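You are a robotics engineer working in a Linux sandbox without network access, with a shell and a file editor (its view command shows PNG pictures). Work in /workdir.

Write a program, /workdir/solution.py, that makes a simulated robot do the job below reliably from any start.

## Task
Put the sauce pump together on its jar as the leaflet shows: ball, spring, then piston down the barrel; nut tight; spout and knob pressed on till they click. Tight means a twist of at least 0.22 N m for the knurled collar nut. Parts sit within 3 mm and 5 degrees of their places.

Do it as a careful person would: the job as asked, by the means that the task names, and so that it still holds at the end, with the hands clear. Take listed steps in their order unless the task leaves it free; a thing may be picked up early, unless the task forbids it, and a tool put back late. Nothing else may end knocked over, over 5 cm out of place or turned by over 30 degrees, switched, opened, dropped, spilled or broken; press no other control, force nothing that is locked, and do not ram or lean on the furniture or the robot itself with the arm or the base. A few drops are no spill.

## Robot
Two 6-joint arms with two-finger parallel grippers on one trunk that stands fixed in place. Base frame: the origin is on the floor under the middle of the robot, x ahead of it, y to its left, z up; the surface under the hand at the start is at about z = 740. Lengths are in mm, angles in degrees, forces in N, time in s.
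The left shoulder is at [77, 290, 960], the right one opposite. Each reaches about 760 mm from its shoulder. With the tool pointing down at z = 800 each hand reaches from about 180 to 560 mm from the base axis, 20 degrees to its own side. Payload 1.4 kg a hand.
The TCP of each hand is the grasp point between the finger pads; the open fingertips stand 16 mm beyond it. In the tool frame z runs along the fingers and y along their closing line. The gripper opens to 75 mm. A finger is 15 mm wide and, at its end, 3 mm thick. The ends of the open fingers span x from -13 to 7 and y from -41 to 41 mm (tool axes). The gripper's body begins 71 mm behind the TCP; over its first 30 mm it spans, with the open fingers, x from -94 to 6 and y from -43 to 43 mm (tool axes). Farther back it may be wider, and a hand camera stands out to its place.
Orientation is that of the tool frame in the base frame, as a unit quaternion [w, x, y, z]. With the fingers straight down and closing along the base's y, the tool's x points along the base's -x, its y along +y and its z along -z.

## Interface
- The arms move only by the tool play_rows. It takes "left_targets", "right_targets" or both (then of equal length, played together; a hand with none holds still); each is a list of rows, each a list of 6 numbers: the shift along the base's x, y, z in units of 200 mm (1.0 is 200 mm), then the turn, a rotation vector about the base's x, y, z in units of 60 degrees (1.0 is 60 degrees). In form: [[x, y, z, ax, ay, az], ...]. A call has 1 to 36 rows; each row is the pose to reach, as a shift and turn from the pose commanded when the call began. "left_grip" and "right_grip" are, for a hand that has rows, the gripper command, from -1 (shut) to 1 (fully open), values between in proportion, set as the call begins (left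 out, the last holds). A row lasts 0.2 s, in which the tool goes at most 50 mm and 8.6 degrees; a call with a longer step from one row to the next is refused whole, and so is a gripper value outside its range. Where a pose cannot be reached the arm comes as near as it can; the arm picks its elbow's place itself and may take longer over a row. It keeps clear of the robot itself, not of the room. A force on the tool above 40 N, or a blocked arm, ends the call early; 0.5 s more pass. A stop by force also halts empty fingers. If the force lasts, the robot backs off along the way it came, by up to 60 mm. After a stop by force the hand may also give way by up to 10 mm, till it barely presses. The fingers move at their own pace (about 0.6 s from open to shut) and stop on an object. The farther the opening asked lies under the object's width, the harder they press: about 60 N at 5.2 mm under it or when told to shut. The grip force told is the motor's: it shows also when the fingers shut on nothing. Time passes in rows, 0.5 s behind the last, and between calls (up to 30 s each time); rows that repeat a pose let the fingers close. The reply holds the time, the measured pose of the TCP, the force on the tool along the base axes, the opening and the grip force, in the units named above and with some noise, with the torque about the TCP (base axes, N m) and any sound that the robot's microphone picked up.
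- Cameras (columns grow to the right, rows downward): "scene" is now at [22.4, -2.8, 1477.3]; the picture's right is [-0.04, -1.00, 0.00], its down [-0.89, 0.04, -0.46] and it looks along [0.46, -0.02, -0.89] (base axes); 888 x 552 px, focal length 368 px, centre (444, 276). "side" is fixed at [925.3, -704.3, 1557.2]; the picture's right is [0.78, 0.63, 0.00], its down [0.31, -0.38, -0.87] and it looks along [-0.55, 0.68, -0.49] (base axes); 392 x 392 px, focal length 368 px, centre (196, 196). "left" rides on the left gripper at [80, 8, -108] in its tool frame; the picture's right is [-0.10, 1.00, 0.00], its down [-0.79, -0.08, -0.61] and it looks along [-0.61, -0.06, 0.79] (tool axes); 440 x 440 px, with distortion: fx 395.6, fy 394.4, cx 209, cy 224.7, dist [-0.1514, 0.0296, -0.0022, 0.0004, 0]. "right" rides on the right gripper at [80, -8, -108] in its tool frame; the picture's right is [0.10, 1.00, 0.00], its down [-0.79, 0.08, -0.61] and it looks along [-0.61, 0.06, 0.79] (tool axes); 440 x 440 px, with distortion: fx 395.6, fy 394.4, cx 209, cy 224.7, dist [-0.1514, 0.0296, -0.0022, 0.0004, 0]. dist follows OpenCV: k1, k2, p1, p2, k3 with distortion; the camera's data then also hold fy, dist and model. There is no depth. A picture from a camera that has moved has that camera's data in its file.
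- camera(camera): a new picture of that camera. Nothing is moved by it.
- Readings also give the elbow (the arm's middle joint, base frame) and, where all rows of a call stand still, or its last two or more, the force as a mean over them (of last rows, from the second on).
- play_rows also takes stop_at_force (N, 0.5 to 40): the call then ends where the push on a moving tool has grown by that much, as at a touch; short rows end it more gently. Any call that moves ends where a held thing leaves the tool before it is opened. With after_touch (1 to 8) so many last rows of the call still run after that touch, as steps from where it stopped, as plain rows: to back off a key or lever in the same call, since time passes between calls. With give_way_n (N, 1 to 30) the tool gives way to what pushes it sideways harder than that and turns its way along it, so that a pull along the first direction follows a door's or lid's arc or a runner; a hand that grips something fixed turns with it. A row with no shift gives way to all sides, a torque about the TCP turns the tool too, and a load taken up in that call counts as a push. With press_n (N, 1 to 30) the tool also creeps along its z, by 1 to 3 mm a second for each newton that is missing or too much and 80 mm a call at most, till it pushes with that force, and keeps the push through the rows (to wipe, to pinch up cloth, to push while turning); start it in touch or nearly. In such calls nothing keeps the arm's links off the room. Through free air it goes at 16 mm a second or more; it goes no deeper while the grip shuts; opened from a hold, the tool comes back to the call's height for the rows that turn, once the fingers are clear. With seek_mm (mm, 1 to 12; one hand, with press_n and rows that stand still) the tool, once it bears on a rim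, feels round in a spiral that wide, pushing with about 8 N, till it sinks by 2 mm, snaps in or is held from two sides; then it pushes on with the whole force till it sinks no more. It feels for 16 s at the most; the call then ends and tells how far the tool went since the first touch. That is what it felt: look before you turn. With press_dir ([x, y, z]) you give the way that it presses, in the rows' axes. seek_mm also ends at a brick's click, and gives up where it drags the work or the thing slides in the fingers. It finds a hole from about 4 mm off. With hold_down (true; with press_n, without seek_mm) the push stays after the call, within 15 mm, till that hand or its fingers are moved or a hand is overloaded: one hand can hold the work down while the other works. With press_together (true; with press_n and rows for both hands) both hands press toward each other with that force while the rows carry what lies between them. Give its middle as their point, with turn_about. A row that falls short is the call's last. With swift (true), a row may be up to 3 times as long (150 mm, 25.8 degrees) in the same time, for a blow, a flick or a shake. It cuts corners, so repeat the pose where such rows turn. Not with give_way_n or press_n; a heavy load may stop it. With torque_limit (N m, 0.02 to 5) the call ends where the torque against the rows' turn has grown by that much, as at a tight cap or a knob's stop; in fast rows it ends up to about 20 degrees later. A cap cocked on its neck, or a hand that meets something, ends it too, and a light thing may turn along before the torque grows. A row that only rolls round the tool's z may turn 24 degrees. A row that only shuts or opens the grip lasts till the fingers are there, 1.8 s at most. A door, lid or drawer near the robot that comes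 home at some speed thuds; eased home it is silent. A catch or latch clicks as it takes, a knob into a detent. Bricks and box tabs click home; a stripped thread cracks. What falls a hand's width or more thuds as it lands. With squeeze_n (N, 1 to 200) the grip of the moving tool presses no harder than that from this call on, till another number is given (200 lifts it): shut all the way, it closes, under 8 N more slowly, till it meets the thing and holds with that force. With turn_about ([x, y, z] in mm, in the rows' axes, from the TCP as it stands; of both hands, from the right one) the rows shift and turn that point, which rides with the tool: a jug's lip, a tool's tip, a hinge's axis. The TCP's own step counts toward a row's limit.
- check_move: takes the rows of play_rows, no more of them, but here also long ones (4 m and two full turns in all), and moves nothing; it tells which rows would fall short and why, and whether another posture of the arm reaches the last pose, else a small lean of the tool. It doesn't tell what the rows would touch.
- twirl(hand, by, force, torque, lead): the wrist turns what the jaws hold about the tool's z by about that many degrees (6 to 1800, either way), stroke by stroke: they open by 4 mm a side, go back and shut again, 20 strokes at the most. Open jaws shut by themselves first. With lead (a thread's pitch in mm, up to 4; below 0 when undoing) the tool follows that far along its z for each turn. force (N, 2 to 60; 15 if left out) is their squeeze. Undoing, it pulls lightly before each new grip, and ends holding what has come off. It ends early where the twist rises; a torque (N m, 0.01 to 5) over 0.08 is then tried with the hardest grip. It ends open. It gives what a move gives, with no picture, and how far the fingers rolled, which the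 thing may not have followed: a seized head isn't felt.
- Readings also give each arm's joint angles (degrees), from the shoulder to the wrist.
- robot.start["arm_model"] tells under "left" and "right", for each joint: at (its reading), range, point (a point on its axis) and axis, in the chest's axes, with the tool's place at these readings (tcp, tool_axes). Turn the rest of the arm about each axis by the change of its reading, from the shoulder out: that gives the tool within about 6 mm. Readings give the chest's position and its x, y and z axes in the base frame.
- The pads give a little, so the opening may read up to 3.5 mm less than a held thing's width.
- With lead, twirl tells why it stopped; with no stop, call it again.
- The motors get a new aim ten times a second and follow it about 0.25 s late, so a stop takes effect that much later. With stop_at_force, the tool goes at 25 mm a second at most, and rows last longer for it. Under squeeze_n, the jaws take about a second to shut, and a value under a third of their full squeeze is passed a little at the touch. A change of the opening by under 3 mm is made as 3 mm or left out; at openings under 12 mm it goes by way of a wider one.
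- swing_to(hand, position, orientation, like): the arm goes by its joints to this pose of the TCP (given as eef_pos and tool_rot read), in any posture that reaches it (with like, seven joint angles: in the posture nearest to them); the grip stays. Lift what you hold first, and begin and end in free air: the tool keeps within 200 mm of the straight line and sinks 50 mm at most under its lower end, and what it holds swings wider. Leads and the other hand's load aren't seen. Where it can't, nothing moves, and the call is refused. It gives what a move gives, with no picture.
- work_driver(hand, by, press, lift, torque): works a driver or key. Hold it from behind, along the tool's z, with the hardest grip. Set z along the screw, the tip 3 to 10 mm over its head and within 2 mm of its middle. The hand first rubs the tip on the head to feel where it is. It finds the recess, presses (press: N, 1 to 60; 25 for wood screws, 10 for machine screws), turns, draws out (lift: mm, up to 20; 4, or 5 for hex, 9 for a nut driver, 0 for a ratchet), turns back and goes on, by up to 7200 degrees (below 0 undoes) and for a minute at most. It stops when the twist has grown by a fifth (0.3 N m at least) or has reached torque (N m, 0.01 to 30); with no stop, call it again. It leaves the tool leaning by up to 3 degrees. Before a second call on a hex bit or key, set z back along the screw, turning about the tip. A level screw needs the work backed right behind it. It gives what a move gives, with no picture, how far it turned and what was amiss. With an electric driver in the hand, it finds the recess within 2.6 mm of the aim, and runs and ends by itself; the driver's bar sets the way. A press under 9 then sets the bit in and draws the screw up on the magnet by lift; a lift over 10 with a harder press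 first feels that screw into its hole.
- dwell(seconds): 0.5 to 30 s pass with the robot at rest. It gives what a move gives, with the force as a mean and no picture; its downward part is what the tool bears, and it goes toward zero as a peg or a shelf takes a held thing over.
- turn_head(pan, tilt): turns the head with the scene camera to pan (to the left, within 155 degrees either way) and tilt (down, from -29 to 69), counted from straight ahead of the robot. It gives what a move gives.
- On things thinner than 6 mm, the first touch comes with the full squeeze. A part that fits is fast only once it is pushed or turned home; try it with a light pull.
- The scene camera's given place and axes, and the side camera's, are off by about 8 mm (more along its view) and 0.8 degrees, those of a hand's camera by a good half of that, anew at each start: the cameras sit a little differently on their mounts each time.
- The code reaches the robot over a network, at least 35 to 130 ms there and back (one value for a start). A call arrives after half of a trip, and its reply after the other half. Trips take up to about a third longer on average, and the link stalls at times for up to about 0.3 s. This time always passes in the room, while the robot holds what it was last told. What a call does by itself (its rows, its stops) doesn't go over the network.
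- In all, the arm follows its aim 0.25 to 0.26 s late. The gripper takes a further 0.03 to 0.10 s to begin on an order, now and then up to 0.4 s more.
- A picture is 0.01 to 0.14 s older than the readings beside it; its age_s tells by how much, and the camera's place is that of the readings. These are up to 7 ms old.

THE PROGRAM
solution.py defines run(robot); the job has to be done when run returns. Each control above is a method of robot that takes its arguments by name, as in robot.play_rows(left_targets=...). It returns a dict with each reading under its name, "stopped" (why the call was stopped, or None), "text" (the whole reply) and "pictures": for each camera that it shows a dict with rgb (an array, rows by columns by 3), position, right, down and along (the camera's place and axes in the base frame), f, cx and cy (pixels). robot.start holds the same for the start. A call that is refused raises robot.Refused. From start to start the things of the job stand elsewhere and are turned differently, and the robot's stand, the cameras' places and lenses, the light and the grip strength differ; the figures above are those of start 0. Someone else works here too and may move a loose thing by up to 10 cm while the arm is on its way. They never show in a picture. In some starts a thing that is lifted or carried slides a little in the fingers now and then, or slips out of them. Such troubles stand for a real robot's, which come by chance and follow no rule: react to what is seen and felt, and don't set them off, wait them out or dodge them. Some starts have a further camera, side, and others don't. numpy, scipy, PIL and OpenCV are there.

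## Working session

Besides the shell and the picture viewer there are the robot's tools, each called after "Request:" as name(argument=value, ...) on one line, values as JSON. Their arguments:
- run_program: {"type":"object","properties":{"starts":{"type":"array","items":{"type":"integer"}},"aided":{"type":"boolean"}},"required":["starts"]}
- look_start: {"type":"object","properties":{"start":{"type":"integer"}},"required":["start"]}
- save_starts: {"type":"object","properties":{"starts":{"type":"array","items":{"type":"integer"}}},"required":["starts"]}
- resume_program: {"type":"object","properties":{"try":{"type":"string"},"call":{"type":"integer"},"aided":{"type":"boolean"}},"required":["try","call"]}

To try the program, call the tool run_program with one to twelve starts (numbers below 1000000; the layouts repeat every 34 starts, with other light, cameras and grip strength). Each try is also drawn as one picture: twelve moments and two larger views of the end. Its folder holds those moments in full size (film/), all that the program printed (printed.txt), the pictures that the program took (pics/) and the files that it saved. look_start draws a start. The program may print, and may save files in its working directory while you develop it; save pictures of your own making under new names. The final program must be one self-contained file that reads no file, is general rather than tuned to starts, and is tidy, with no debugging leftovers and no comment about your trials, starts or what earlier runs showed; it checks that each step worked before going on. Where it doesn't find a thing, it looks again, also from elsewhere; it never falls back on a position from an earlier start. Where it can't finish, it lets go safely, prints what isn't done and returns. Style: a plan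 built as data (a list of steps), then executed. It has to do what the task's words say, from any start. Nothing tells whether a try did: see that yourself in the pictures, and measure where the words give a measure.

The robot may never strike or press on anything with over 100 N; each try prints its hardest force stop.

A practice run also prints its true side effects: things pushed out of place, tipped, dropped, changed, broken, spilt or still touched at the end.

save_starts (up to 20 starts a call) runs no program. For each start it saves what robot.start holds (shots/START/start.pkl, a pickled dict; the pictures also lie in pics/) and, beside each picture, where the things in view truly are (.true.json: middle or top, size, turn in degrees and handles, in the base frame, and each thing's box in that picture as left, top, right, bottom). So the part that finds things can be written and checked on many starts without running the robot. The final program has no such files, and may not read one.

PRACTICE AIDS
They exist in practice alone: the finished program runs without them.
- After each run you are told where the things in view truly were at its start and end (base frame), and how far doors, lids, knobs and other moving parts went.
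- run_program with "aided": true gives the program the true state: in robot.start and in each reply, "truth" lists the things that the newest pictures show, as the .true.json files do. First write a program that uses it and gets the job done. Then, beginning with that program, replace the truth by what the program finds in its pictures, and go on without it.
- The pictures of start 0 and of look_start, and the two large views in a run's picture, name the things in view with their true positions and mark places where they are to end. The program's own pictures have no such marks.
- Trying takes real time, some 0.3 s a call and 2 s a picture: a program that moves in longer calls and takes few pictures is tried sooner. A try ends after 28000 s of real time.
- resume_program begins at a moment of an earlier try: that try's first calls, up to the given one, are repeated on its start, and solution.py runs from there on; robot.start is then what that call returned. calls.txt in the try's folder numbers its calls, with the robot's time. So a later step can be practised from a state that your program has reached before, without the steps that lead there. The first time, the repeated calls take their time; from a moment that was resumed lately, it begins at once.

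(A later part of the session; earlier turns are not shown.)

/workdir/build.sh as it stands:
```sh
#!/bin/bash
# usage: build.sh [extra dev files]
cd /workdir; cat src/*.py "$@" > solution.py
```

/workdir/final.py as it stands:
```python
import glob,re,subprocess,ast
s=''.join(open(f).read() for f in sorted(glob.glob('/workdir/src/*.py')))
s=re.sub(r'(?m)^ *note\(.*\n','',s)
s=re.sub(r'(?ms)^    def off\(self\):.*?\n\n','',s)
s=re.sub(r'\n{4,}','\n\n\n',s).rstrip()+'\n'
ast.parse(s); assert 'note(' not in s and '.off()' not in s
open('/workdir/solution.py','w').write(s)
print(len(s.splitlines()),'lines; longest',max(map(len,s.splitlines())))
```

Request:
run_program(starts=[209,174,190,193,197,171,173,180], aided=true)

```text
start 209: the program ran to its end; ended at 1120 s after 597 calls; force stops 0; side effects: none; picture: runs/036_start209/film.png
truly, at the start (base frame, mm): sauce pump jar middle [389.0, -39.0, 810.0], turned 166.0 degrees; pump lid middle [374.0, 419.0, 766.0], turned 102.0 degrees; pump barrel middle [481.0, 312.0, 805.0], turned -101.0 degrees; steel valve ball middle [266.0, 215.0, 772.0], turned -91.0 degrees; pump spring middle [480.0, 210.0, 782.0], turned 176.0 degrees; pump piston middle [531.0, 171.0, 776.0], turned 16.0 degrees; yellow guide bush middle [181.0, 36.0, 756.0], turned 1.0 degrees; knurled collar nut middle [198.0, -275.0, 765.0], turned 180.0 degrees; pump spout middle [391.0, -271.0, 779.0], turned -71.0 degrees; brown pump knob middle [280.0, -342.0, 760.0], turned -147.0 degrees; green pump board middle [344.0, 54.0, 759.0], turned -91.0 degrees; sauce pump leaflet middle [646.0, 334.0, 873.0], turned -95.0 degrees
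truly, at the end (base frame, mm): sauce pump jar middle [389.0, -39.0, 810.0], turned 166.0 degrees; pump lid middle [389.0, -39.0, 878.0], turned -15.0 degrees; pump barrel middle [389.0, -40.0, 849.0], turned -146.0 degrees; pump spring middle [389.0, -40.0, 850.0], turned 140.0 degrees; pump piston middle [390.0, -40.0, 925.0], turned -35.0 degrees; yellow guide bush middle [389.0, -40.0, 910.0], turned 144.0 degrees; knurled collar nut middle [389.0, -39.0, 898.0], turned 75.0 degrees; pump spout middle [400.0, 1.0, 971.0], turned 166.0 degrees; brown pump knob middle [390.0, -40.0, 993.0], turned -59.0 degrees
slide the bush down the rod: no free way for the left arm
slide the bush down the rod: the bush is not where it was
slide the bush down the rod: the left arm was stopped: out of reach
The pump is together.

start 174: the program ran to its end; ended at 936 s after 507 calls; force stops 0; side effects: none; picture: runs/036_start174/film.png
truly, at the start (base frame, mm): sauce pump jar middle [465.0, 185.0, 810.0], turned 0.0 degrees; pump lid middle [510.0, 396.0, 766.0], turned 153.0 degrees; pump barrel middle [267.0, 243.0, 805.0], turned -125.0 degrees; steel valve ball middle [310.0, 312.0, 772.0], turned -89.0 degrees; pump spring middle [377.0, 509.0, 782.0], turned -80.0 degrees; pump piston middle [255.0, 28.0, 793.0], turned -8.0 degrees; yellow guide bush middle [264.0, 128.0, 762.0], turned 46.0 degrees; knurled collar nut middle [384.0, -278.0, 763.0], turned -81.0 degrees; pump spout middle [450.0, -170.0, 779.0], turned -69.0 degrees; brown pump knob middle [269.0, -201.0, 760.0], turned 47.0 degrees; green pump board middle [393.0, 154.0, 759.0], turned -89.0 degrees
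truly, at the end (base frame, mm): sauce pump jar middle [465.0, 185.0, 810.0], turned -1.0 degrees; pump lid middle [465.0, 185.0, 878.0], turned 179.0 degrees; pump barrel middle [465.0, 185.0, 849.0], turned -108.0 degrees; pump piston middle [465.0, 185.0, 925.0], turned 32.0 degrees; yellow guide bush middle [465.0, 185.0, 910.0], turned 87.0 degrees; knurled collar nut middle [465.0, 185.0, 898.0], turned -34.0 degrees; pump spout middle [464.0, 143.0, 971.0], turned -1.0 degrees; brown pump knob middle [465.0, 185.0, 993.0], turned 100.0 degrees
The pump is together.

start 190: the program ran to its end; ended at 1017 s after 549 calls; force stops 0; side effects: none; picture: runs/036_start190/film.png
truly, at the start (base frame, mm): sauce pump jar middle [342.0, 60.0, 810.0], turned 180.0 degrees; pump lid middle [513.0, 328.0, 766.0], turned -58.0 degrees; pump barrel middle [534.0, -33.0, 805.0], turned -109.0 degrees; steel valve ball middle [315.0, 210.0, 772.0], turned -90.0 degrees; pump spring middle [257.0, 375.0, 782.0], turned -125.0 degrees; pump piston middle [535.0, 115.0, 793.0], turned -90.0 degrees; yellow guide bush middle [413.0, -169.0, 762.0], turned 97.0 degrees; knurled collar nut middle [265.0, -266.0, 765.0], turned -159.0 degrees; pump spout middle [446.0, -274.0, 779.0], turned -70.0 degrees; brown pump knob middle [382.0, -380.0, 757.0], turned -28.0 degrees; green pump board middle [395.0, 50.0, 759.0], turned -90.0 degrees
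truly, at the end (base frame, mm): sauce pump jar middle [342.0, 60.0, 810.0], turned 180.0 degrees; pump lid middle [342.0, 60.0, 878.0], turned 179.0 degrees; pump barrel middle [342.0, 59.0, 849.0], turned -92.0 degrees; pump spring middle [342.0, 59.0, 850.0], turned 167.0 degrees; pump piston middle [342.0, 59.0, 925.0], turned -109.0 degrees; yellow guide bush middle [342.0, 59.0, 910.0], turned 130.0 degrees; knurled collar nut middle [342.0, 60.0, 898.0], turned -177.0 degrees; pump spout middle [341.0, 101.0, 971.0], turned -180.0 degrees; brown pump knob middle [342.0, 59.0, 993.0], turned 83.0 degrees
The pump is together.

start 193: the program ran to its end; ended at 937 s after 509 calls; force stops 0; side effects: none; picture: runs/036_start193/film.png
truly, at the start (base frame, mm): sauce pump jar middle [338.0, 47.0, 810.0], turned 83.0 degrees; pump lid middle [377.0, 276.0, 766.0], turned 87.0 degrees; pump barrel middle [256.0, 321.0, 805.0], turned -1.0 degrees; steel valve ball middle [270.0, 169.0, 772.0], turned -90.0 degrees; pump spring middle [475.0, 74.0, 782.0], turned 147.0 degrees; pump piston middle [227.0, 11.0, 793.0], turned -53.0 degrees; yellow guide bush middle [514.0, 23.0, 756.0], turned -88.0 degrees; knurled collar nut middle [288.0, -298.0, 765.0], turned -4.0 degrees; pump spout middle [400.0, -316.0, 779.0], turned -70.0 degrees; brown pump knob middle [240.0, -400.0, 760.0], turned -76.0 degrees; green pump board middle [350.0, 9.0, 759.0], turned -90.0 degrees; sauce pump leaflet middle [672.0, 341.0, 873.0], turned -86.0 degrees
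truly, at the end (base frame, mm): sauce pump jar middle [338.0, 47.0, 810.0], turned 83.0 degrees; pump lid middle [338.0, 47.0, 878.0], turned 82.0 degrees; pump barrel middle [338.0, 46.0, 849.0], turned -23.0 degrees; pump spring middle [338.0, 46.0, 850.0], turned 127.0 degrees; pump piston middle [338.0, 46.0, 925.0], turned 33.0 degrees; yellow guide bush middle [338.0, 47.0, 910.0], turned -75.0 degrees; knurled collar nut middle [338.0, 47.0, 898.0], turned 2.0 degrees; pump spout middle [379.0, 41.0, 971.0], turned 83.0 degrees; brown pump knob middle [338.0, 46.0, 993.0], turned 48.0 degrees
The pump is together.

start 197: the program ran to its end; ended at 1106 s after 565 calls; force stops 0; side effects: none; picture: runs/036_start197/film.png
truly, at the start (base frame, mm): sauce pump jar middle [425.0, 34.0, 810.0], turned -153.0 degrees; pump lid middle [402.0, 387.0, 766.0], turned 138.0 degrees; pump barrel middle [344.0, 202.0, 805.0], turned 76.0 degrees; steel valve ball middle [265.0, 210.0, 772.0], turned -90.0 degrees; pump spring middle [459.0, 151.0, 782.0], turned -111.0 degrees; pump piston middle [493.0, -121.0, 793.0], turned 145.0 degrees; yellow guide bush middle [390.0, -88.0, 762.0], turned 105.0 degrees; knurled collar nut middle [228.0, -211.0, 765.0], turned 85.0 degrees; pump spout middle [396.0, -274.0, 779.0], turned -70.0 degrees; brown pump knob middle [207.0, -379.0, 757.0], turned -169.0 degrees; green pump board middle [345.0, 50.0, 759.0], turned -90.0 degrees; sauce pump leaflet middle [679.0, 236.0, 873.0], turned -102.0 degrees
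truly, at the end (base frame, mm): sauce pump jar middle [425.0, 34.0, 810.0], turned -154.0 degrees; pump lid middle [425.0, 34.0, 878.0], turned 26.0 degrees; pump barrel middle [425.0, 33.0, 849.0], turned 56.0 degrees; pump spring middle [425.0, 32.0, 850.0], turned -45.0 degrees; pump piston middle [425.0, 33.0, 925.0], turned 164.0 degrees; yellow guide bush middle [425.0, 33.0, 910.0], turned 88.0 degrees; knurled collar nut middle [425.0, 34.0, 898.0], turned 167.0 degrees; pump spout middle [406.0, 70.0, 971.0], turned -154.0 degrees; brown pump knob middle [425.0, 33.0, 993.0], turned -62.0 degrees
The pump is together.

start 171: the program ran to its end; ended at 935 s after 497 calls; force stops 0; side effects: none; picture: runs/036_start171/film.png
truly, at the start (base frame, mm): sauce pump jar middle [494.0, 118.0, 810.0], turned -20.0 degrees; pump lid middle [382.0, 474.0, 766.0], turned 40.0 degrees; pump barrel middle [531.0, 254.0, 805.0], turned -53.0 degrees; steel valve ball middle [309.0, 260.0, 772.0], turned -87.0 degrees; pump spring middle [280.0, 64.0, 782.0], turned 38.0 degrees; pump piston middle [371.0, 225.0, 793.0], turned -99.0 degrees; yellow guide bush middle [278.0, -59.0, 762.0], turned 31.0 degrees; knurled collar nut middle [291.0, -289.0, 765.0], turned 108.0 degrees; pump spout middle [462.0, -218.0, 779.0], turned -67.0 degrees; brown pump knob middle [510.0, -284.0, 760.0], turned -28.0 degrees; green pump board middle [397.0, 104.0, 759.0], turned -87.0 degrees
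truly, at the end (base frame, mm): sauce pump jar middle [494.0, 118.0, 810.0], turned -20.0 degrees; pump lid middle [494.0, 119.0, 878.0], turned -21.0 degrees; pump barrel middle [494.0, 118.0, 849.0], turned -69.0 degrees; pump piston middle [494.0, 118.0, 925.0], turned -115.0 degrees; yellow guide bush middle [494.0, 119.0, 910.0], turned 65.0 degrees; knurled collar nut middle [494.0, 119.0, 898.0], turned 143.0 degrees; pump spout middle [480.0, 79.0, 971.0], turned -20.0 degrees; brown pump knob middle [494.0, 118.0, 993.0], turned 17.0 degrees
The pump is together.

start 173: the program ran to its end; ended at 1017 s after 548 calls; force stops 0; side effects: none; picture: runs/036_start173/film.png
truly, at the start (base frame, mm): sauce pump jar middle [432.0, 63.0, 810.0], turned 80.0 degrees; pump lid middle [440.0, 449.0, 766.0], turned -30.0 degrees; pump barrel middle [273.0, 308.0, 805.0], turned 137.0 degrees; steel valve ball middle [286.0, 253.0, 772.0], turned -90.0 degrees; pump spring middle [307.0, 450.0, 782.0], turned 59.0 degrees; pump piston middle [224.0, 31.0, 793.0], turned 101.0 degrees; yellow guide bush middle [242.0, -45.0, 762.0], turned -172.0 degrees; knurled collar nut middle [358.0, -139.0, 765.0], turned 54.0 degrees; pump spout middle [417.0, -231.0, 779.0], turned -70.0 degrees; brown pump knob middle [318.0, -225.0, 760.0], turned -91.0 degrees; green pump board middle [366.0, 94.0, 759.0], turned -90.0 degrees; sauce pump leaflet middle [709.0, 294.0, 873.0], turned -75.0 degrees
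truly, at the end (base frame, mm): sauce pump jar middle [432.0, 63.0, 810.0], turned 80.0 degrees; pump lid middle [432.0, 63.0, 878.0], turned -100.0 degrees; pump barrel middle [432.0, 63.0, 849.0], turned 103.0 degrees; pump spring middle [432.0, 63.0, 850.0], turned 0.0 degrees; pump piston middle [432.0, 63.0, 925.0], turned 125.0 degrees; yellow guide bush middle [432.0, 63.0, 910.0], turned -135.0 degrees; knurled collar nut middle [432.0, 63.0, 898.0], turned 69.0 degrees; pump spout middle [474.0, 56.0, 971.0], turned 81.0 degrees; brown pump knob middle [432.0, 63.0, 993.0], turned -63.0 degrees
The pump is together.

start 180: the program ran to its end; ended at 925 s after 497 calls; force stops 0; side effects: none; picture: runs/036_start180/film.png
truly, at the start (base frame, mm): sauce pump jar middle [437.0, 51.0, 810.0], turned -137.0 degrees; pump lid middle [544.0, 403.0, 766.0], turned 71.0 degrees; pump barrel middle [552.0, 197.0, 805.0], turned 128.0 degrees; steel valve ball middle [355.0, 264.0, 772.0], turned -89.0 degrees; pump spring middle [303.0, 171.0, 782.0], turned 85.0 degrees; pump piston middle [580.0, -50.0, 793.0], turned -77.0 degrees; yellow guide bush middle [563.0, 117.0, 762.0], turned 176.0 degrees; knurled collar nut middle [370.0, -161.0, 765.0], turned 89.0 degrees; pump spout middle [494.0, -218.0, 779.0], turned -69.0 degrees; brown pump knob middle [326.0, -289.0, 760.0], turned -79.0 degrees; green pump board middle [438.0, 105.0, 759.0], turned -89.0 degrees
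truly, at the end (base frame, mm): sauce pump jar middle [437.0, 51.0, 810.0], turned -137.0 degrees; pump lid middle [437.0, 51.0, 878.0], turned 42.0 degrees; pump barrel middle [437.0, 51.0, 849.0], turned 103.0 degrees; pump piston middle [436.0, 51.0, 925.0], turned -67.0 degrees; yellow guide bush middle [436.0, 51.0, 910.0], turned 162.0 degrees; knurled collar nut middle [437.0, 51.0, 898.0], turned 103.0 degrees; pump spout middle [408.0, 82.0, 971.0], turned -137.0 degrees; brown pump knob middle [436.0, 51.0, 993.0], turned -42.0 degrees
The pump is together.
```

```bash
cd /workdir; sed -n '/STEP 6/,/STEP 7/p' runs/036_start209/log.txt | cut -c1-230 | head -48; grep -H "left behind\|TRACE [^ ]" runs/036_*/log.txt | cut -c6-200
```

```text
[280] #### STEP 6 slide the bush down the rod t 511.7 real 689
[281] pic 80 scene jar 0.90/1 lid 0.90/1 board 0.93/1 nut 0.83/0 !bush 0.48/3 spout 0.86/1 knob 0.89/0 tee 0.86/1 peg 0.88/0 leaflet 0.94/1
[281] == bush right 5.45 lean 45.0 w 41 to barrel
[283] TRACE 
[283] PRINT slide the bush down the rod: no free way for the left arm
[288] pic 81 scene jar 0.90/0 lid 0.90/0 board 0.93/1 nut 0.83/0 barrel 0.75/1 !bush 0.49/3 spout 0.86/0 knob 0.89/0 tee 0.86/1 peg 0.88/0 leaflet 0.94/1
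[288] == bush left 5.17 lean 45.0 w 21 to barrel
[293] pic 82 left !board 0.07/2 !bush 0.43/3
[293] pic 82 left !bush 0.44/6
[293] TRACE 
[293] PRINT slide the bush down the rod: the bush is not where it was
[296] pic 83 scene lid 0.87/0 board 0.93/1 nut 0.84/0 spout 0.86/0 piston 0.85/1 knob 0.89/0 tee 0.88/1 leaflet 0.90/1
[300] pic 84 scene jar 0.86/1 lid 0.90/0 board 0.94/1 nut 0.83/0 ring 0.91/0 barrel 0.88/2 spout 0.85/0 piston 0.88/10 knob 0.89/0 tee 0.88/1 peg 0.89/0 leaflet 0.94/1
[301] pic 85 scene jar 0.85/1 lid 0.90/0 board 0.92/1 nut 0.83/0 ring 0.91/0 barrel 0.88/2 spout 0.86/0 piston 0.88/8 knob 0.89/0 tee 0.88/1 peg 0.89/0 leaflet 0.94/1
[301] find bush 2 0.46: 0.67/0.75/0.88
[305] pic 86 left board 0.75/0
[305] find bush 1 0.48: 0.69/0.88/1.00
[312] pic 87 right jar 0.88/4 lid 0.77/24 board 0.90/2 tee 0.68/0
[312] find bush 0 None
[319] pic 88 left board 0.83/1
[319] find bush 1 0.67: 0.77/0.90/1.00
[319] pic 88 left bush 0.78/0
[322] pic 89 left board 0.85/0
[322] pic 89 left bush 0.84/3
[322] sure bush [181.2  34.8 755.1] 31.38
[322] == bush left 6.71 lean 45.0 w 21 to barrel
[328] pic 90 left !board 0.41/35 !bush 0.37/5
[328] pic 90 left !bush 0.36/4
[331] REPLY play_rows None left hand out of reach, approached as far as the arm can: row 4 (row 4: the arm would meet the robot's body; short by 3.0 mm and 1.0 degrees)
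[331] TRACE 
[331] PRINT slide the bush down the rod: the left arm was stopped: out of reach
[336] pic 92 scene board 0.93/1 nut 0.84/0 spout 0.85/0 piston 0.69/0 knob 0.89/0 tee 0.88/1 leaflet 0.90/1
[336] == bush right 7.05 lean 58.0 w 41 to barrel
[346] pic 93 right board 0.88/0 bush 0.82/0
[348] pic 94 right board 0.86/0 !bush 0.55/1
[348] pic 94 right bush 0.56/1
[351] at grasp bush [-0.1 -0.2 -0.8 -0.2  0.  -0.1]
[352] gap 40.0 26.1
[354] pic 95 right board 0.88/0
[354] load right 0.81 0.81
[354] pic 95 right bush 0.81/4
[354] in hand [ 0.7  0.1 -1.1 -0.1  1.8 -0.1] 40.0
[362] pic 96 right board 0.85/4 barrel 0.81/3 spout 0.81/2 !piston 0.74/62
[362] load right 0.89 0.89
[362] pic 96 right bush 0.89/2
[363] pic 97 left lid 0.83/1 nut 0.79/6 barrel 0.85/2 piston 0.78/15
[363] pic 97 left bush 0.80/10
[363] in hand [ 1.6  0.1 -2.  -0.3  2.3 -0.5] 40.0
036_start171/log.txt:[214] left behind [0.21474817381123823, 0.2802321186243473]
036_start173/log.txt:[226] left behind [0.013345120825983926, 0.32855981537746654]
036_start174/log.txt:[203] left behind [0.37477402240811913, 0.4055724186677126]
036_start180/log.txt:[182] left behind [0.29450891370121596, 0.4728441993580623]
036_start190/log.txt:[211] left behind [0.38774442067768766, 0.5431381997053203]
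036_start193/log.txt:[203] left behind [0.3528187181630702, 0.38522543005380955]
036_start197/log.txt:[216] left behind [0.23917687005760208, 0.5981833970522639]
036_start209/log.txt:[231] left behind [0.28962749335601917, 0.5249841047397261]
```

```bash
cd /workdir
python3 final.py && cp solution.py v/fallback_final.py; ./build.sh dev/hooks.py; grep -H "stroke \|tight" runs/036_*/log.txt | grep -v "==\|STEP" | awk -F'[/:]' '{k=$2; a[k]=b[k]; b[k]=$0} END{for(k in a) print substr(a[k],6,190)}'
```

```text
3019 lines; longest 116
036_start180/log.txt:[370] stroke 0.31 [ 0. 19. 23. 48.] 54.0 17.7 [-0.9 -0.4  0.7]
036_start171/log.txt:[406] stroke 0.3 [ 0. 33. 25. 45.] 53.7 23.4 [ 1.  -2.2  2. ]
036_start190/log.txt:[415] stroke 0.32 [ 0. 49.] 55.4 24.2 [ 0.4 -1.7  0.1]
036_start173/log.txt:[411] stroke 0.59 [ 0.  7.  7. 10.  8. 10. 11. 15. 28. 60.] 54.2 16.3 [ 0.6 -1.4  0.7]
036_start174/log.txt:[406] stroke 0.49 [ 0. 12.  9.  9.  1.  5. 12. 17. 40. 68.] 53.8 20.6 [-0.4 -1.7  0.6]
036_start193/log.txt:[404] stroke 0.23 [ 0. 31. 48.] 55.2 24.0 [ 0.  -3.1  0.4]
036_start209/log.txt:[502] stroke 0.44 [ 0. 59.] 54.2 22.8 [ 0.9 -3.9  1.8]
036_start197/log.txt:[436] stroke 0.6 [ 0.  7.  9. 12.  8. 15. 29. 34. 47.] 55.7 16.9 [-0.3 -1.   0.7]
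```

```bash
cd /workdir && ls && wc -l src/*.py && cat final.py && cat build.sh
```

```text
build.sh
dev
final.py
log.txt
montage.py
pics
runs
shots
solution.py
src
start0
tr.py
v
   214 src/a_math.py
   207 src/b_shapes.py
    63 src/c_parts.py
   130 src/c_robot.py
   359 src/d_vision.py
   178 src/e_belief.py
   153 src/f_rig.py
   157 src/g_space.py
   174 src/h_eyes.py
   215 src/h_find.py
   257 src/h_scout.py
   367 src/i_grasp.py
   401 src/j_hands.py
   169 src/k_job.py
  3044 total
import glob,re,subprocess,ast
s=''.join(open(f).read() for f in sorted(glob.glob('/workdir/src/*.py')))
s=re.sub(r'(?m)^ *note\(.*\n','',s)
s=re.sub(r'(?ms)^    def off\(self\):.*?\n\n','',s)
s=re.sub(r'\n{4,}','\n\n\n',s).rstrip()+'\n'
ast.parse(s); assert 'note(' not in s and '.off()' not in s
open('/workdir/solution.py','w').write(s)
print(len(s.splitlines()),'lines; longest',max(map(len,s.splitlines())))
#!/bin/bash
# usage: build.sh [extra dev files]
cd /workdir; cat src/*.py "$@" > solution.py
```

```bash
cd /workdir && cat src/i_grasp.py
```

```text
# ---------------------------------------------------------------- grasps

@dataclass(frozen=True)
class Hold:
    """Where the pads may bear on a part (heights in its frame), and how hard."""
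    width: float
    low: float
    high: float
    squeeze: float
    cost: float = 0.0
    inset: float = 0.0  # how much farther than usual from the pads' edges it has to sit

    @property
    def middle(self):
        return (self.low + self.high) / 2 * UP


HOLDS = {
    "lid": [Hold(42.6, 14, 32, 60)],
    "barrel": [Hold(42, 100, 110, 45), Hold(32, 55, 85, 40, 2.0)],
    "ball": [Hold(15, 7.5, 7.5, 10)],
    "spring": [Hold(23, 42, 64, 18)],
    "piston": [Hold(12, 60, 84, 45)],
    "bush": [Hold(21, 12, 23, 40), Hold(41, 6.5, 11.2, 30, 1.0)],
    "nut": [Hold(55.8, 6, 31, 40)],
    "spout": [Hold(25.7, 6, 26, 60), Hold(9.6, 27.8, 36, 60, 0.8)],
    "knob": [Hold(35.8, 1, 14.5, 60)],
}
# Long parts that have tipped over are taken from the side.
SIDE_HOLDS = {
    "barrel": [Hold(42, 100, 110, 60), Hold(32, 72, 96, 50), Hold(32, 40, 64, 40), Hold(32, 8, 32, 50, 0.5)],
    "spring": [Hold(23, 40, 64, 18), Hold(23, 0, 24, 18)],
    "piston": [Hold(12, 58, 82, 50), Hold(12, 30, 54, 50), Hold(23.6, 1.5, 14, 50, 0.3)],
}
TURNING_HOLD = Hold(55.8, 6, 31, 20, inset=3.5)
LEANS = (0, 10, 20, 28, 35, 42, 52, 64, 76, 88, -15, -30, -45, -58, -72, -88)
SIDE_LEANS = (40, 46, 52, 58, 66, 76, 88, 102, 110, 117, 123, 129, 135, 140, 145)
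SIDE_SPINS = np.array([0.0, 5, -5, 10, -10, 15, -15, 21, -21, 28, -28, 45, -45, 70, -70])
SWINGS = (0, 18, -18, 35, -35)
FINGERTIP = np.array([(5.2, 0, 16), (-9, 0, 16)])
# The edges of a finger's pad in the tool frame: x * a + z * b stays under c.
PAD_EDGES = np.array([(0, 1, 16), (1, 0, 5.2), (-0.79, 0.61, 16.9), (0, -1, 14)])
SPINS = np.arange(0.0, 360, 12)
LONGEST_STROKE = 150.0
STOP_COST = 2.5
APPROACH = np.array([0.0, 12, 26, 40])
DROPS = np.array([0.0, 1.5, 3, 5, 8, 12])


@dataclass(frozen=True)
class Grasp:
    hold: Hold
    T: np.ndarray  # the tool's pose in the part's frame
    cost: float
    spare: float = 22.0  # how much wider than the part the fingers open
    swing: float = 0.0   # how far the closing fingers swing a lying part round
    hand: str = None

    @property
    def opening(self):
        return min(self.hold.width + self.spare + 0.45 * abs(self.swing), OPEN)

    @property
    def ready(self):
        """The tool's pose in the part's frame before the fingers close."""
        R = rot(self.swing * np.cross(self.T[:3, 1], UP))
        return pose(R, self.hold.middle - R @ self.hold.middle) @ self.T


@dataclass(frozen=True)
class Seat:
    """Where a part is to be put, in the frame of its holder."""
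    holder: str
    T: np.ndarray
    mouth: float = 0.0        # how far above its seat the part first meets it
    spins: tuple = None       # the turns about its axis that will do; None for any
    least_drop: float = 0.0   # how far above its seat the fingers have to let go
    guide: str = None         # the thing whose tip it meets first, if that is not its holder
    facing: str = None        # the thing whose x axis it has to point along


def bearing(hold, T):
    """Heights along a hold, and how well each lies on the pads of tools at T (part's frame)."""
    heights = np.linspace(hold.low, hold.high, 25)
    on_pad = carry(inverse(T), np.outer(heights, UP))
    inside = np.min(PAD_EDGES[:, 2] - on_pad[..., ::2] @ PAD_EDGES[:, :2].T, -1)
    return heights, ramp(inside - hold.inset, 0.5, 4.5)


def rated(name, hold, T, cost, least=3.5):
    """The grasp with the cost of a short bearing added, as a list that is empty if it will not do."""
    length = max(hold.high - hold.low, 8)
    firmness = bearing(hold, T)[1].mean() * length
    own = cloud_clearance(gripper_clouds(hold.width + 4), T[None], [(SHAPES[name], pose(), 0.0)])
    if firmness < least or own[0] < 1.4:
        return []
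    return [Grasp(hold, T, hold.cost + cost + 11 / min(firmness, 14) - 11 / min(length, 14))]


@functools.lru_cache(None)
def grasps(name, *holds):
    """For each lean of the tool some grasps, from shallow to firm, cheapest first."""
    found = []
    spots = np.array(list(itertools.product(np.arange(-12, 6.0), [0], np.arange(-2, 24.0))))
    for hold, lean in itertools.product(holds or HOLDS[name], LEANS):
        R = about(1, -float(lean)) @ DOWN
        T = pose(R, hold.middle - spots @ R.T)
        firmness = bearing(hold, T)[1].mean(1) * max(hold.high - hold.low, 8)
        order = np.argsort(-carry(T, FINGERTIP)[..., 2].min(1) - 0.3 * firmness)
        for i in {order[np.argmax(firmness[order] >= level)] for level in (3.5, 5, 7, 10, 14)}:
            found += rated(name, hold, T[i], (lean / 35) ** 2 + 0.5 * (lean < 0))
    return sorted(found, key=lambda grasp: grasp.cost)


@functools.lru_cache(None)
def side_grasps(name):
    """For each hold and lean, grasps whose fingertips pass the part's axis by little, cheapest first."""
    families = []
    for hold, lean, flip in itertools.product(SIDE_HOLDS[name], SIDE_LEANS, (0.0, 180.0)):
        R, family = about(1, float(lean)) @ about(2, flip) @ DOWN, []
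        swing_cost = 0.08 if hold.high - hold.low > 20 else 0.25  # a short piece may wedge instead
        for depth in (4.0, 5.2, 6.5, 8.5):
            T = pose(R, [-depth - np.min(FINGERTIP @ R[0]), 0, 0])
            heights, weights = bearing(Hold(0, -40, 40, 0), T)
            T = shifted(T, hold.middle - heights @ weights / weights.sum() * UP)
            family += [replace(grasp, cost=grasp.cost + abs(swing) * swing_cost, spare=15, swing=swing)
                       for grasp in rated(name, hold, T, 1 + ((lean - 90) / 60) ** 2, 1.6) for swing in SWINGS]
        if family:
            families.append(sorted(family, key=lambda grasp: grasp.cost))
    return sorted(families, key=lambda family: family[0].cost)


def tipped(name, T):
    return name in LYING and 35 < tilt_of(T) < 145


def spun(T, spins, G):
    return T @ pose(about(2, np.asarray(spins, float))) @ G


class Planner:
    """Chooses the hand and the grasp with which a part can be both taken and put."""

    def __init__(self, space):
        self.space, self.belief = space, space.belief
        self.memo = {}
        self.tried = []  # (part, hand, tool pose) of each attempt to take or put something

    def seat_pose(self, seat):
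        T = self.belief.frame(seat.holder) @ seat.T
        if seat.facing:
            T = T @ pose(about(2, heading(self.belief.where(seat.facing)[:3, 0] @ T[:3, :3])))
        return T

    def reach_cost(self, hand, tools, heights):
        """Grows as the joints near their ends and as the wrist twists."""
        motors, rooms = zip(*[self.belief.motors_for(hand, raised(tools, h)) for h in heights])
        lowest = carry(tools, np.vstack(gripper_pieces(20)))[..., 2].min(1) + min(heights)
        room = np.where(lowest > TABLE_Z - 3, np.min(rooms, 0), 0)
        twist = np.abs(motors[0][:, 4:]) @ [1 / 120, 1 / 300]
        return np.where(room > 2, np.maximum(14 - room, 0) ** 2 / 70 + twist, np.inf)

    def repeat_cost(self, name, hand, tools):
        """Makes another attempt go another way."""
        steps = [difference(tools, T) for part, by, T in self.tried if (part, by) == (name, hand)]
        return sum(2.0 * (norm(step[:, :3]) < 20) * (norm(step[:, 3:]) < 14) for step in steps)

    def clearances(self, hand, tools, heights, gap, obstacles):
        """The least distance of an arm from things, its tool being at these heights over each pose."""
        clouds = gripper_clouds(gap)
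        best = cloud_clearance(clouds[:2] + clouds[7:], raised(tools, heights[0]), obstacles)
        for h in heights:
            some = best > 0
            if some.any():
                motors = self.belief.motors_for(hand, raised(tools[some], h))[0]
                best[some] = np.minimum(best[some], self.space.clearance(hand, motors, clouds, obstacles))
        return best

    def pick_costs(self, name, T, hand, grasp, spins):
        """What it costs to take the part at T with the grasp turned about its axis."""
        tools, others = spun(T, spins, grasp.ready), self.space.obstacles(without=(name,))
        cost, own = self.reach_cost(hand, tools, APPROACH[[0, -1]]), [(SHAPES[name], T, 0.0)]
        some = np.flatnonzero(cost < np.inf)
        if len(some) and SHAPES[name].turns:
            cost[some[cloud_clearance(gripper_clouds(grasp.hold.width + 4), tools[some], own) < 1.3]] = np.inf
            some = np.flatnonzero(cost < np.inf)
        if len(some):
            gaps = self.clearances(hand, tools[some], APPROACH, grasp.opening, others + own)
            least = 0.2 if self.space.cramped else 1.2
            cost[some] += np.where(gaps > least, np.maximum(5 - gaps, 0) ** 2 / 12, np.inf)
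            some = np.flatnonzero(cost < np.inf)
        if len(some) and grasp.swing:
            swung = tools[some] @ inverse(grasp.T)
            cost[some[cloud_clearance([Cloud(SHAPES[name].points)], swung, others[1:]) < -1]] = np.inf
        return grasp.cost + cost + self.repeat_cost(name, hand, tools)

    def side_pick(self, name, T, hand, family):
        """The best of a family of grasps for a tipped part, turned about its axis, or None."""
        best, spins = None, SIDE_SPINS + heading(T[2, :3])
        for grasp in family:
            if best is None or grasp.cost + 0.3 < best.cost:
                cost = self.pick_costs(name, T, hand, grasp, spins)
                if cost.min() < (best.cost if best else np.inf):
                    best = replace(grasp, T=spun(pose(), spins[cost.argmin()], grasp.T), cost=cost.min(), hand=hand)
        return best

    def put_costs(self, name, hand, hold, tools, seat):
        """Costs, and the heights above the seat at which the fingers have to let go."""
        cramped, roll = self.space.cramped, np.abs(tools[:, 2, 1])
        cost = self.reach_cost(hand, tools, (seat.least_drop, seat.mouth + 14))
        cost += np.where(roll < (0.7 if cramped else 0.42), 8 * roll ** 2, np.inf)  # no finger under the part
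        obstacles = self.space.obstacles(without=(name,))
        drops = np.full(len(tools), np.inf)
        for drop in seat.least_drop + DROPS[DROPS <= (12 if seat.holder else 8 if cramped else 3)]:
            some = np.flatnonzero((cost < np.inf) & (drops == np.inf))
            for spare in (0, 12):
                if len(some):
                    some = some[self.clearances(hand, tools[some], [drop], hold.width + spare, obstacles) > 1]
            drops[some] = drop
        return cost + (drops - seat.least_drop) / 3 + self.repeat_cost(name, hand, tools), drops

    def best_put(self, name, grasp, seat):
        """(cost, turn about the seat's axis, height at which to let go) for a grasp."""
        spins = SPINS if seat.spins is None else np.array(seat.spins, float)
        tools = spun(self.seat_pose(seat), spins, grasp.T)
        cost, drops = self.put_costs(name, grasp.hand, grasp.hold, tools, seat)
        return cost.min(), spins[cost.argmin()], drops[cost.argmin()]

    def remembered(self, key, work):
        if key not in self.memo:
            self.memo[key] = work()
        return self.memo[key]

    def from_above(self, name, T, grasp, hand, seat, limit):
        """The grasp turned about an upright part in the way that suits both ends best, or None."""
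        spins = SPINS + (heading(T[2, :3]) if tilt_of(T) > 8 else 0.0)
        cost = self.remembered((id(grasp), hand, T.tobytes()),
                               lambda: self.pick_costs(name, T, hand, grasp, spins))
        spins, cost = spins[cost < limit], cost[cost < limit]
        if len(spins) == 0:
            return None
        if seat.spins is None:
            cost = cost + self.remembered((id(grasp), hand, seat.holder, seat.T.tobytes()),
                                          lambda: self.best_put(name, replace(grasp, hand=hand), seat)[0])
        else:
            tools = [spun(self.seat_pose(seat), spins + spin, grasp.T) for spin in seat.spins]
            cost = cost + np.min([self.put_costs(name, hand, grasp.hold, t, seat)[0] for t in tools], 0)
        return replace(grasp, T=spun(pose(), spins[cost.argmin()], grasp.T), cost=cost.min(), hand=hand)

    def from_the_side(self, name, T, family, hand, seat, limit):
        """The grasp of a family that suits a tipped part best, with the cost of both ends, or None."""
        grasp = self.remembered((id(family), hand, T.tobytes()), lambda: self.side_pick(name, T, hand, family))
        if grasp is None or grasp.cost >= limit:
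            return None
        return replace(grasp, cost=grasp.cost + self.best_put(name, grasp, seat)[0])

    def choose(self, name, T, seat, limit):
        """The best grasp for taking a part from the pose T to a seat, or None."""
        best, lying = None, tipped(name, T)
        take, kinds = (self.from_the_side, side_grasps(name)) if lying else (self.from_above, grasps(name))
        for kind, hand in itertools.product(kinds, BASES):
            if (kind[0] if lying else kind).cost + 0.2 >= limit:
                break
            grasp = take(name, T, kind, hand, seat, limit)
            if grasp and grasp.cost < limit:
                best, limit = grasp, grasp.cost
        return best

    def free_spots(self, name, count):
        """Places on the board with room round them, best those that suit the arms at both ends."""
        grid = itertools.product(np.arange(-120, 121, 20), np.arange(-380, 381, 20), [0])
        grid = np.array(list(grid))
        spots, to_edge = carry(self.belief.where("board"), grid), np.min([150, 420] - np.abs(grid[:, :2]), 1)
        room = np.min([shape.distance(carry(inverse(X), spots + z * UP))
                       for shape, X, _ in self.space.obstacles(without=(name, "board"))[1:] for z in (10, 60)], 0)
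        room = np.min([room, spots[:, 0] - 190, to_edge + 40], 0) - SHAPES[name].radius
        ends = [self.belief.where(thing)[:3, 3] for thing in (name, "jar")]
        bases = [min(BASES.values(), key=lambda base: norm(base - end)) for end in ends]
        cost = sum(np.square((norm((spots - base)[:, :2]) - 370) / 70) for base in bases)
        cost = np.where(room > 12, cost + np.square(np.maximum(75 - room, 0) / 25), np.inf)
        chosen = []
        while len(chosen) < count and cost.min() < np.inf:
            chosen.append(spots[cost.argmin()])
            cost[norm(spots - chosen[-1]) < 70] = np.inf
        return chosen

    def stopovers(self, name, lying):
        """Poses in which a part may be set down on its way: upright, then perhaps lying."""
        spots = self.remembered(name, lambda: self.free_spots(name, 4))
        for spot in spots:
            for yaw in np.arange(0.0, 360 / SHAPES[name].turns, 60) if SHAPES[name].turns else [0.0]:
                R = about(2, yaw) @ about(1, STANDING.get(name, 0.0))
                yield Seat(None, pose(R, spot - R[2] @ SHAPES[name].lowest(R) * UP),
                           spins=(0,) if SHAPES[name].turns else None)
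        for spot, yaw in itertools.product(spots[:3], (180, 225, 135, 270, 90, 315, 45, 0)) if lying else ():
            R = about(2, float(yaw)) @ about(1, LYING[name])
            middle, low = R @ SHAPES[name].middle, R[2] @ SHAPES[name].lowest(R)
            yield Seat(None, pose(R, spot - [middle[0], middle[1], low - 0.3]))

    def best_way(self, name, T, seat, limit, stops):
        """(cost, first grasp, where that puts the part) with at most so many stopovers, or None."""
        direct = self.choose(name, T, seat, min(limit, 16.0))
        best, limit = ((direct.cost, direct, seat), direct.cost) if direct else (None, limit)
        for stop in self.stopovers(name, stops > 1 and tipped(name, T)) if stops else ():
            if limit < STOP_COST + 1.5 + 3.5 * tipped(name, stop.T):
                break
            first = self.choose(name, T, stop, limit - STOP_COST - 0.5)
            rest = first and self.best_way(name, stop.T, seat, limit - first.cost - STOP_COST,
                                           int(tipped(name, stop.T)))
            if rest:
                best = first.cost + STOP_COST + rest[0], first, stop
                limit = best[0] - 1
        return best

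    def next_move(self, name, seat):
        """(grasp, seat) for a part's next move: to its seat if that goes well, else to a stopover."""
        for cramped in (False, True):
            self.space.cramped, self.memo, T = cramped, {}, self.belief.where(name)
            best = self.best_way(name, T, seat, 36.0, 2 * (name != "ball"))
            if name == "spring" and tipped(name, T):
                T = T @ pose(about(0, 180.0), 2 * SHAPES[name].middle)
                other_end = self.best_way(name, T, seat, best[0] if best else 36.0, 2)
                if other_end:
                    best = other_end
                    self.belief.place(name, T, np.zeros((6, 6)), like=name)
            if best:
                return best[1:]
        raise Failed(f"no grasp takes the {name} to its place")

    def next_stop(self, name, grasp, seat, planned):
        """For a part that is held: where it was to go if it can be put there, else a stopover."""
        self.memo, held = {}, replace(grasp, T=inverse(self.belief.value[name]))
        if planned and self.best_put(name, held, planned)[0] < np.inf:
            return planned
        for cramped in (False, True):
            self.space.cramped = cramped
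            options = [(self.best_put(name, held, stop)[0] + 3 * tipped(name, stop.T), stop)
                       for stop in self.stopovers(name, name in LYING)]
            stops = [stop for cost, stop in sorted(options, key=lambda option: option[0]) if cost < np.inf]
            if stops:
                useful = (stop for stop in stops[:8] if seat and self.choose(name, stop.T, seat, 16.0))
                return next(useful, stops[0])
        raise Failed(f"the {name} cannot be put down as it is held")

    def strokes(self, name, sinks):
        """(grasp, turns about its axis) with the longest way through which a hand can turn a part."""
        T, step = pose(p=self.belief.where(name)[:3, 3]), 6.0
        spins, best = np.arange(0, 360, step), (0, None, None)
        obstacles = self.space.obstacles(without=(name,))
        for grasp, hand in itertools.product(grasps(name, TURNING_HOLD), BASES):
            if LONGEST_STROKE - 25 * grasp.cost <= best[0]:
                break
            tools = spun(T, spins, grasp.T)
            free = self.reach_cost(hand, tools, (-sinks, 0, 20)) < 2.2
            if free.any():
                free[free] = self.clearances(hand, tools[free], (-sinks, 0), OPEN, obstacles) > 1.5
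            for run in np.split(np.arange(2 * len(spins)), np.flatnonzero(~np.tile(free, 2))):
                spare = max(0, len(run) - 2 - int(LONGEST_STROKE / step)) // 2
                run = run[1 + spare:len(run) - spare]
                worth = step * (len(run) - 1) - 25 * grasp.cost
                if len(run) > 5 and (best[1] is None or worth > best[0]):
                    best = worth, replace(grasp, hand=hand), step * run[::-1]
        if best[1] is None:
            raise Failed(f"no hand can turn the {name}")
        return best[1:]
```

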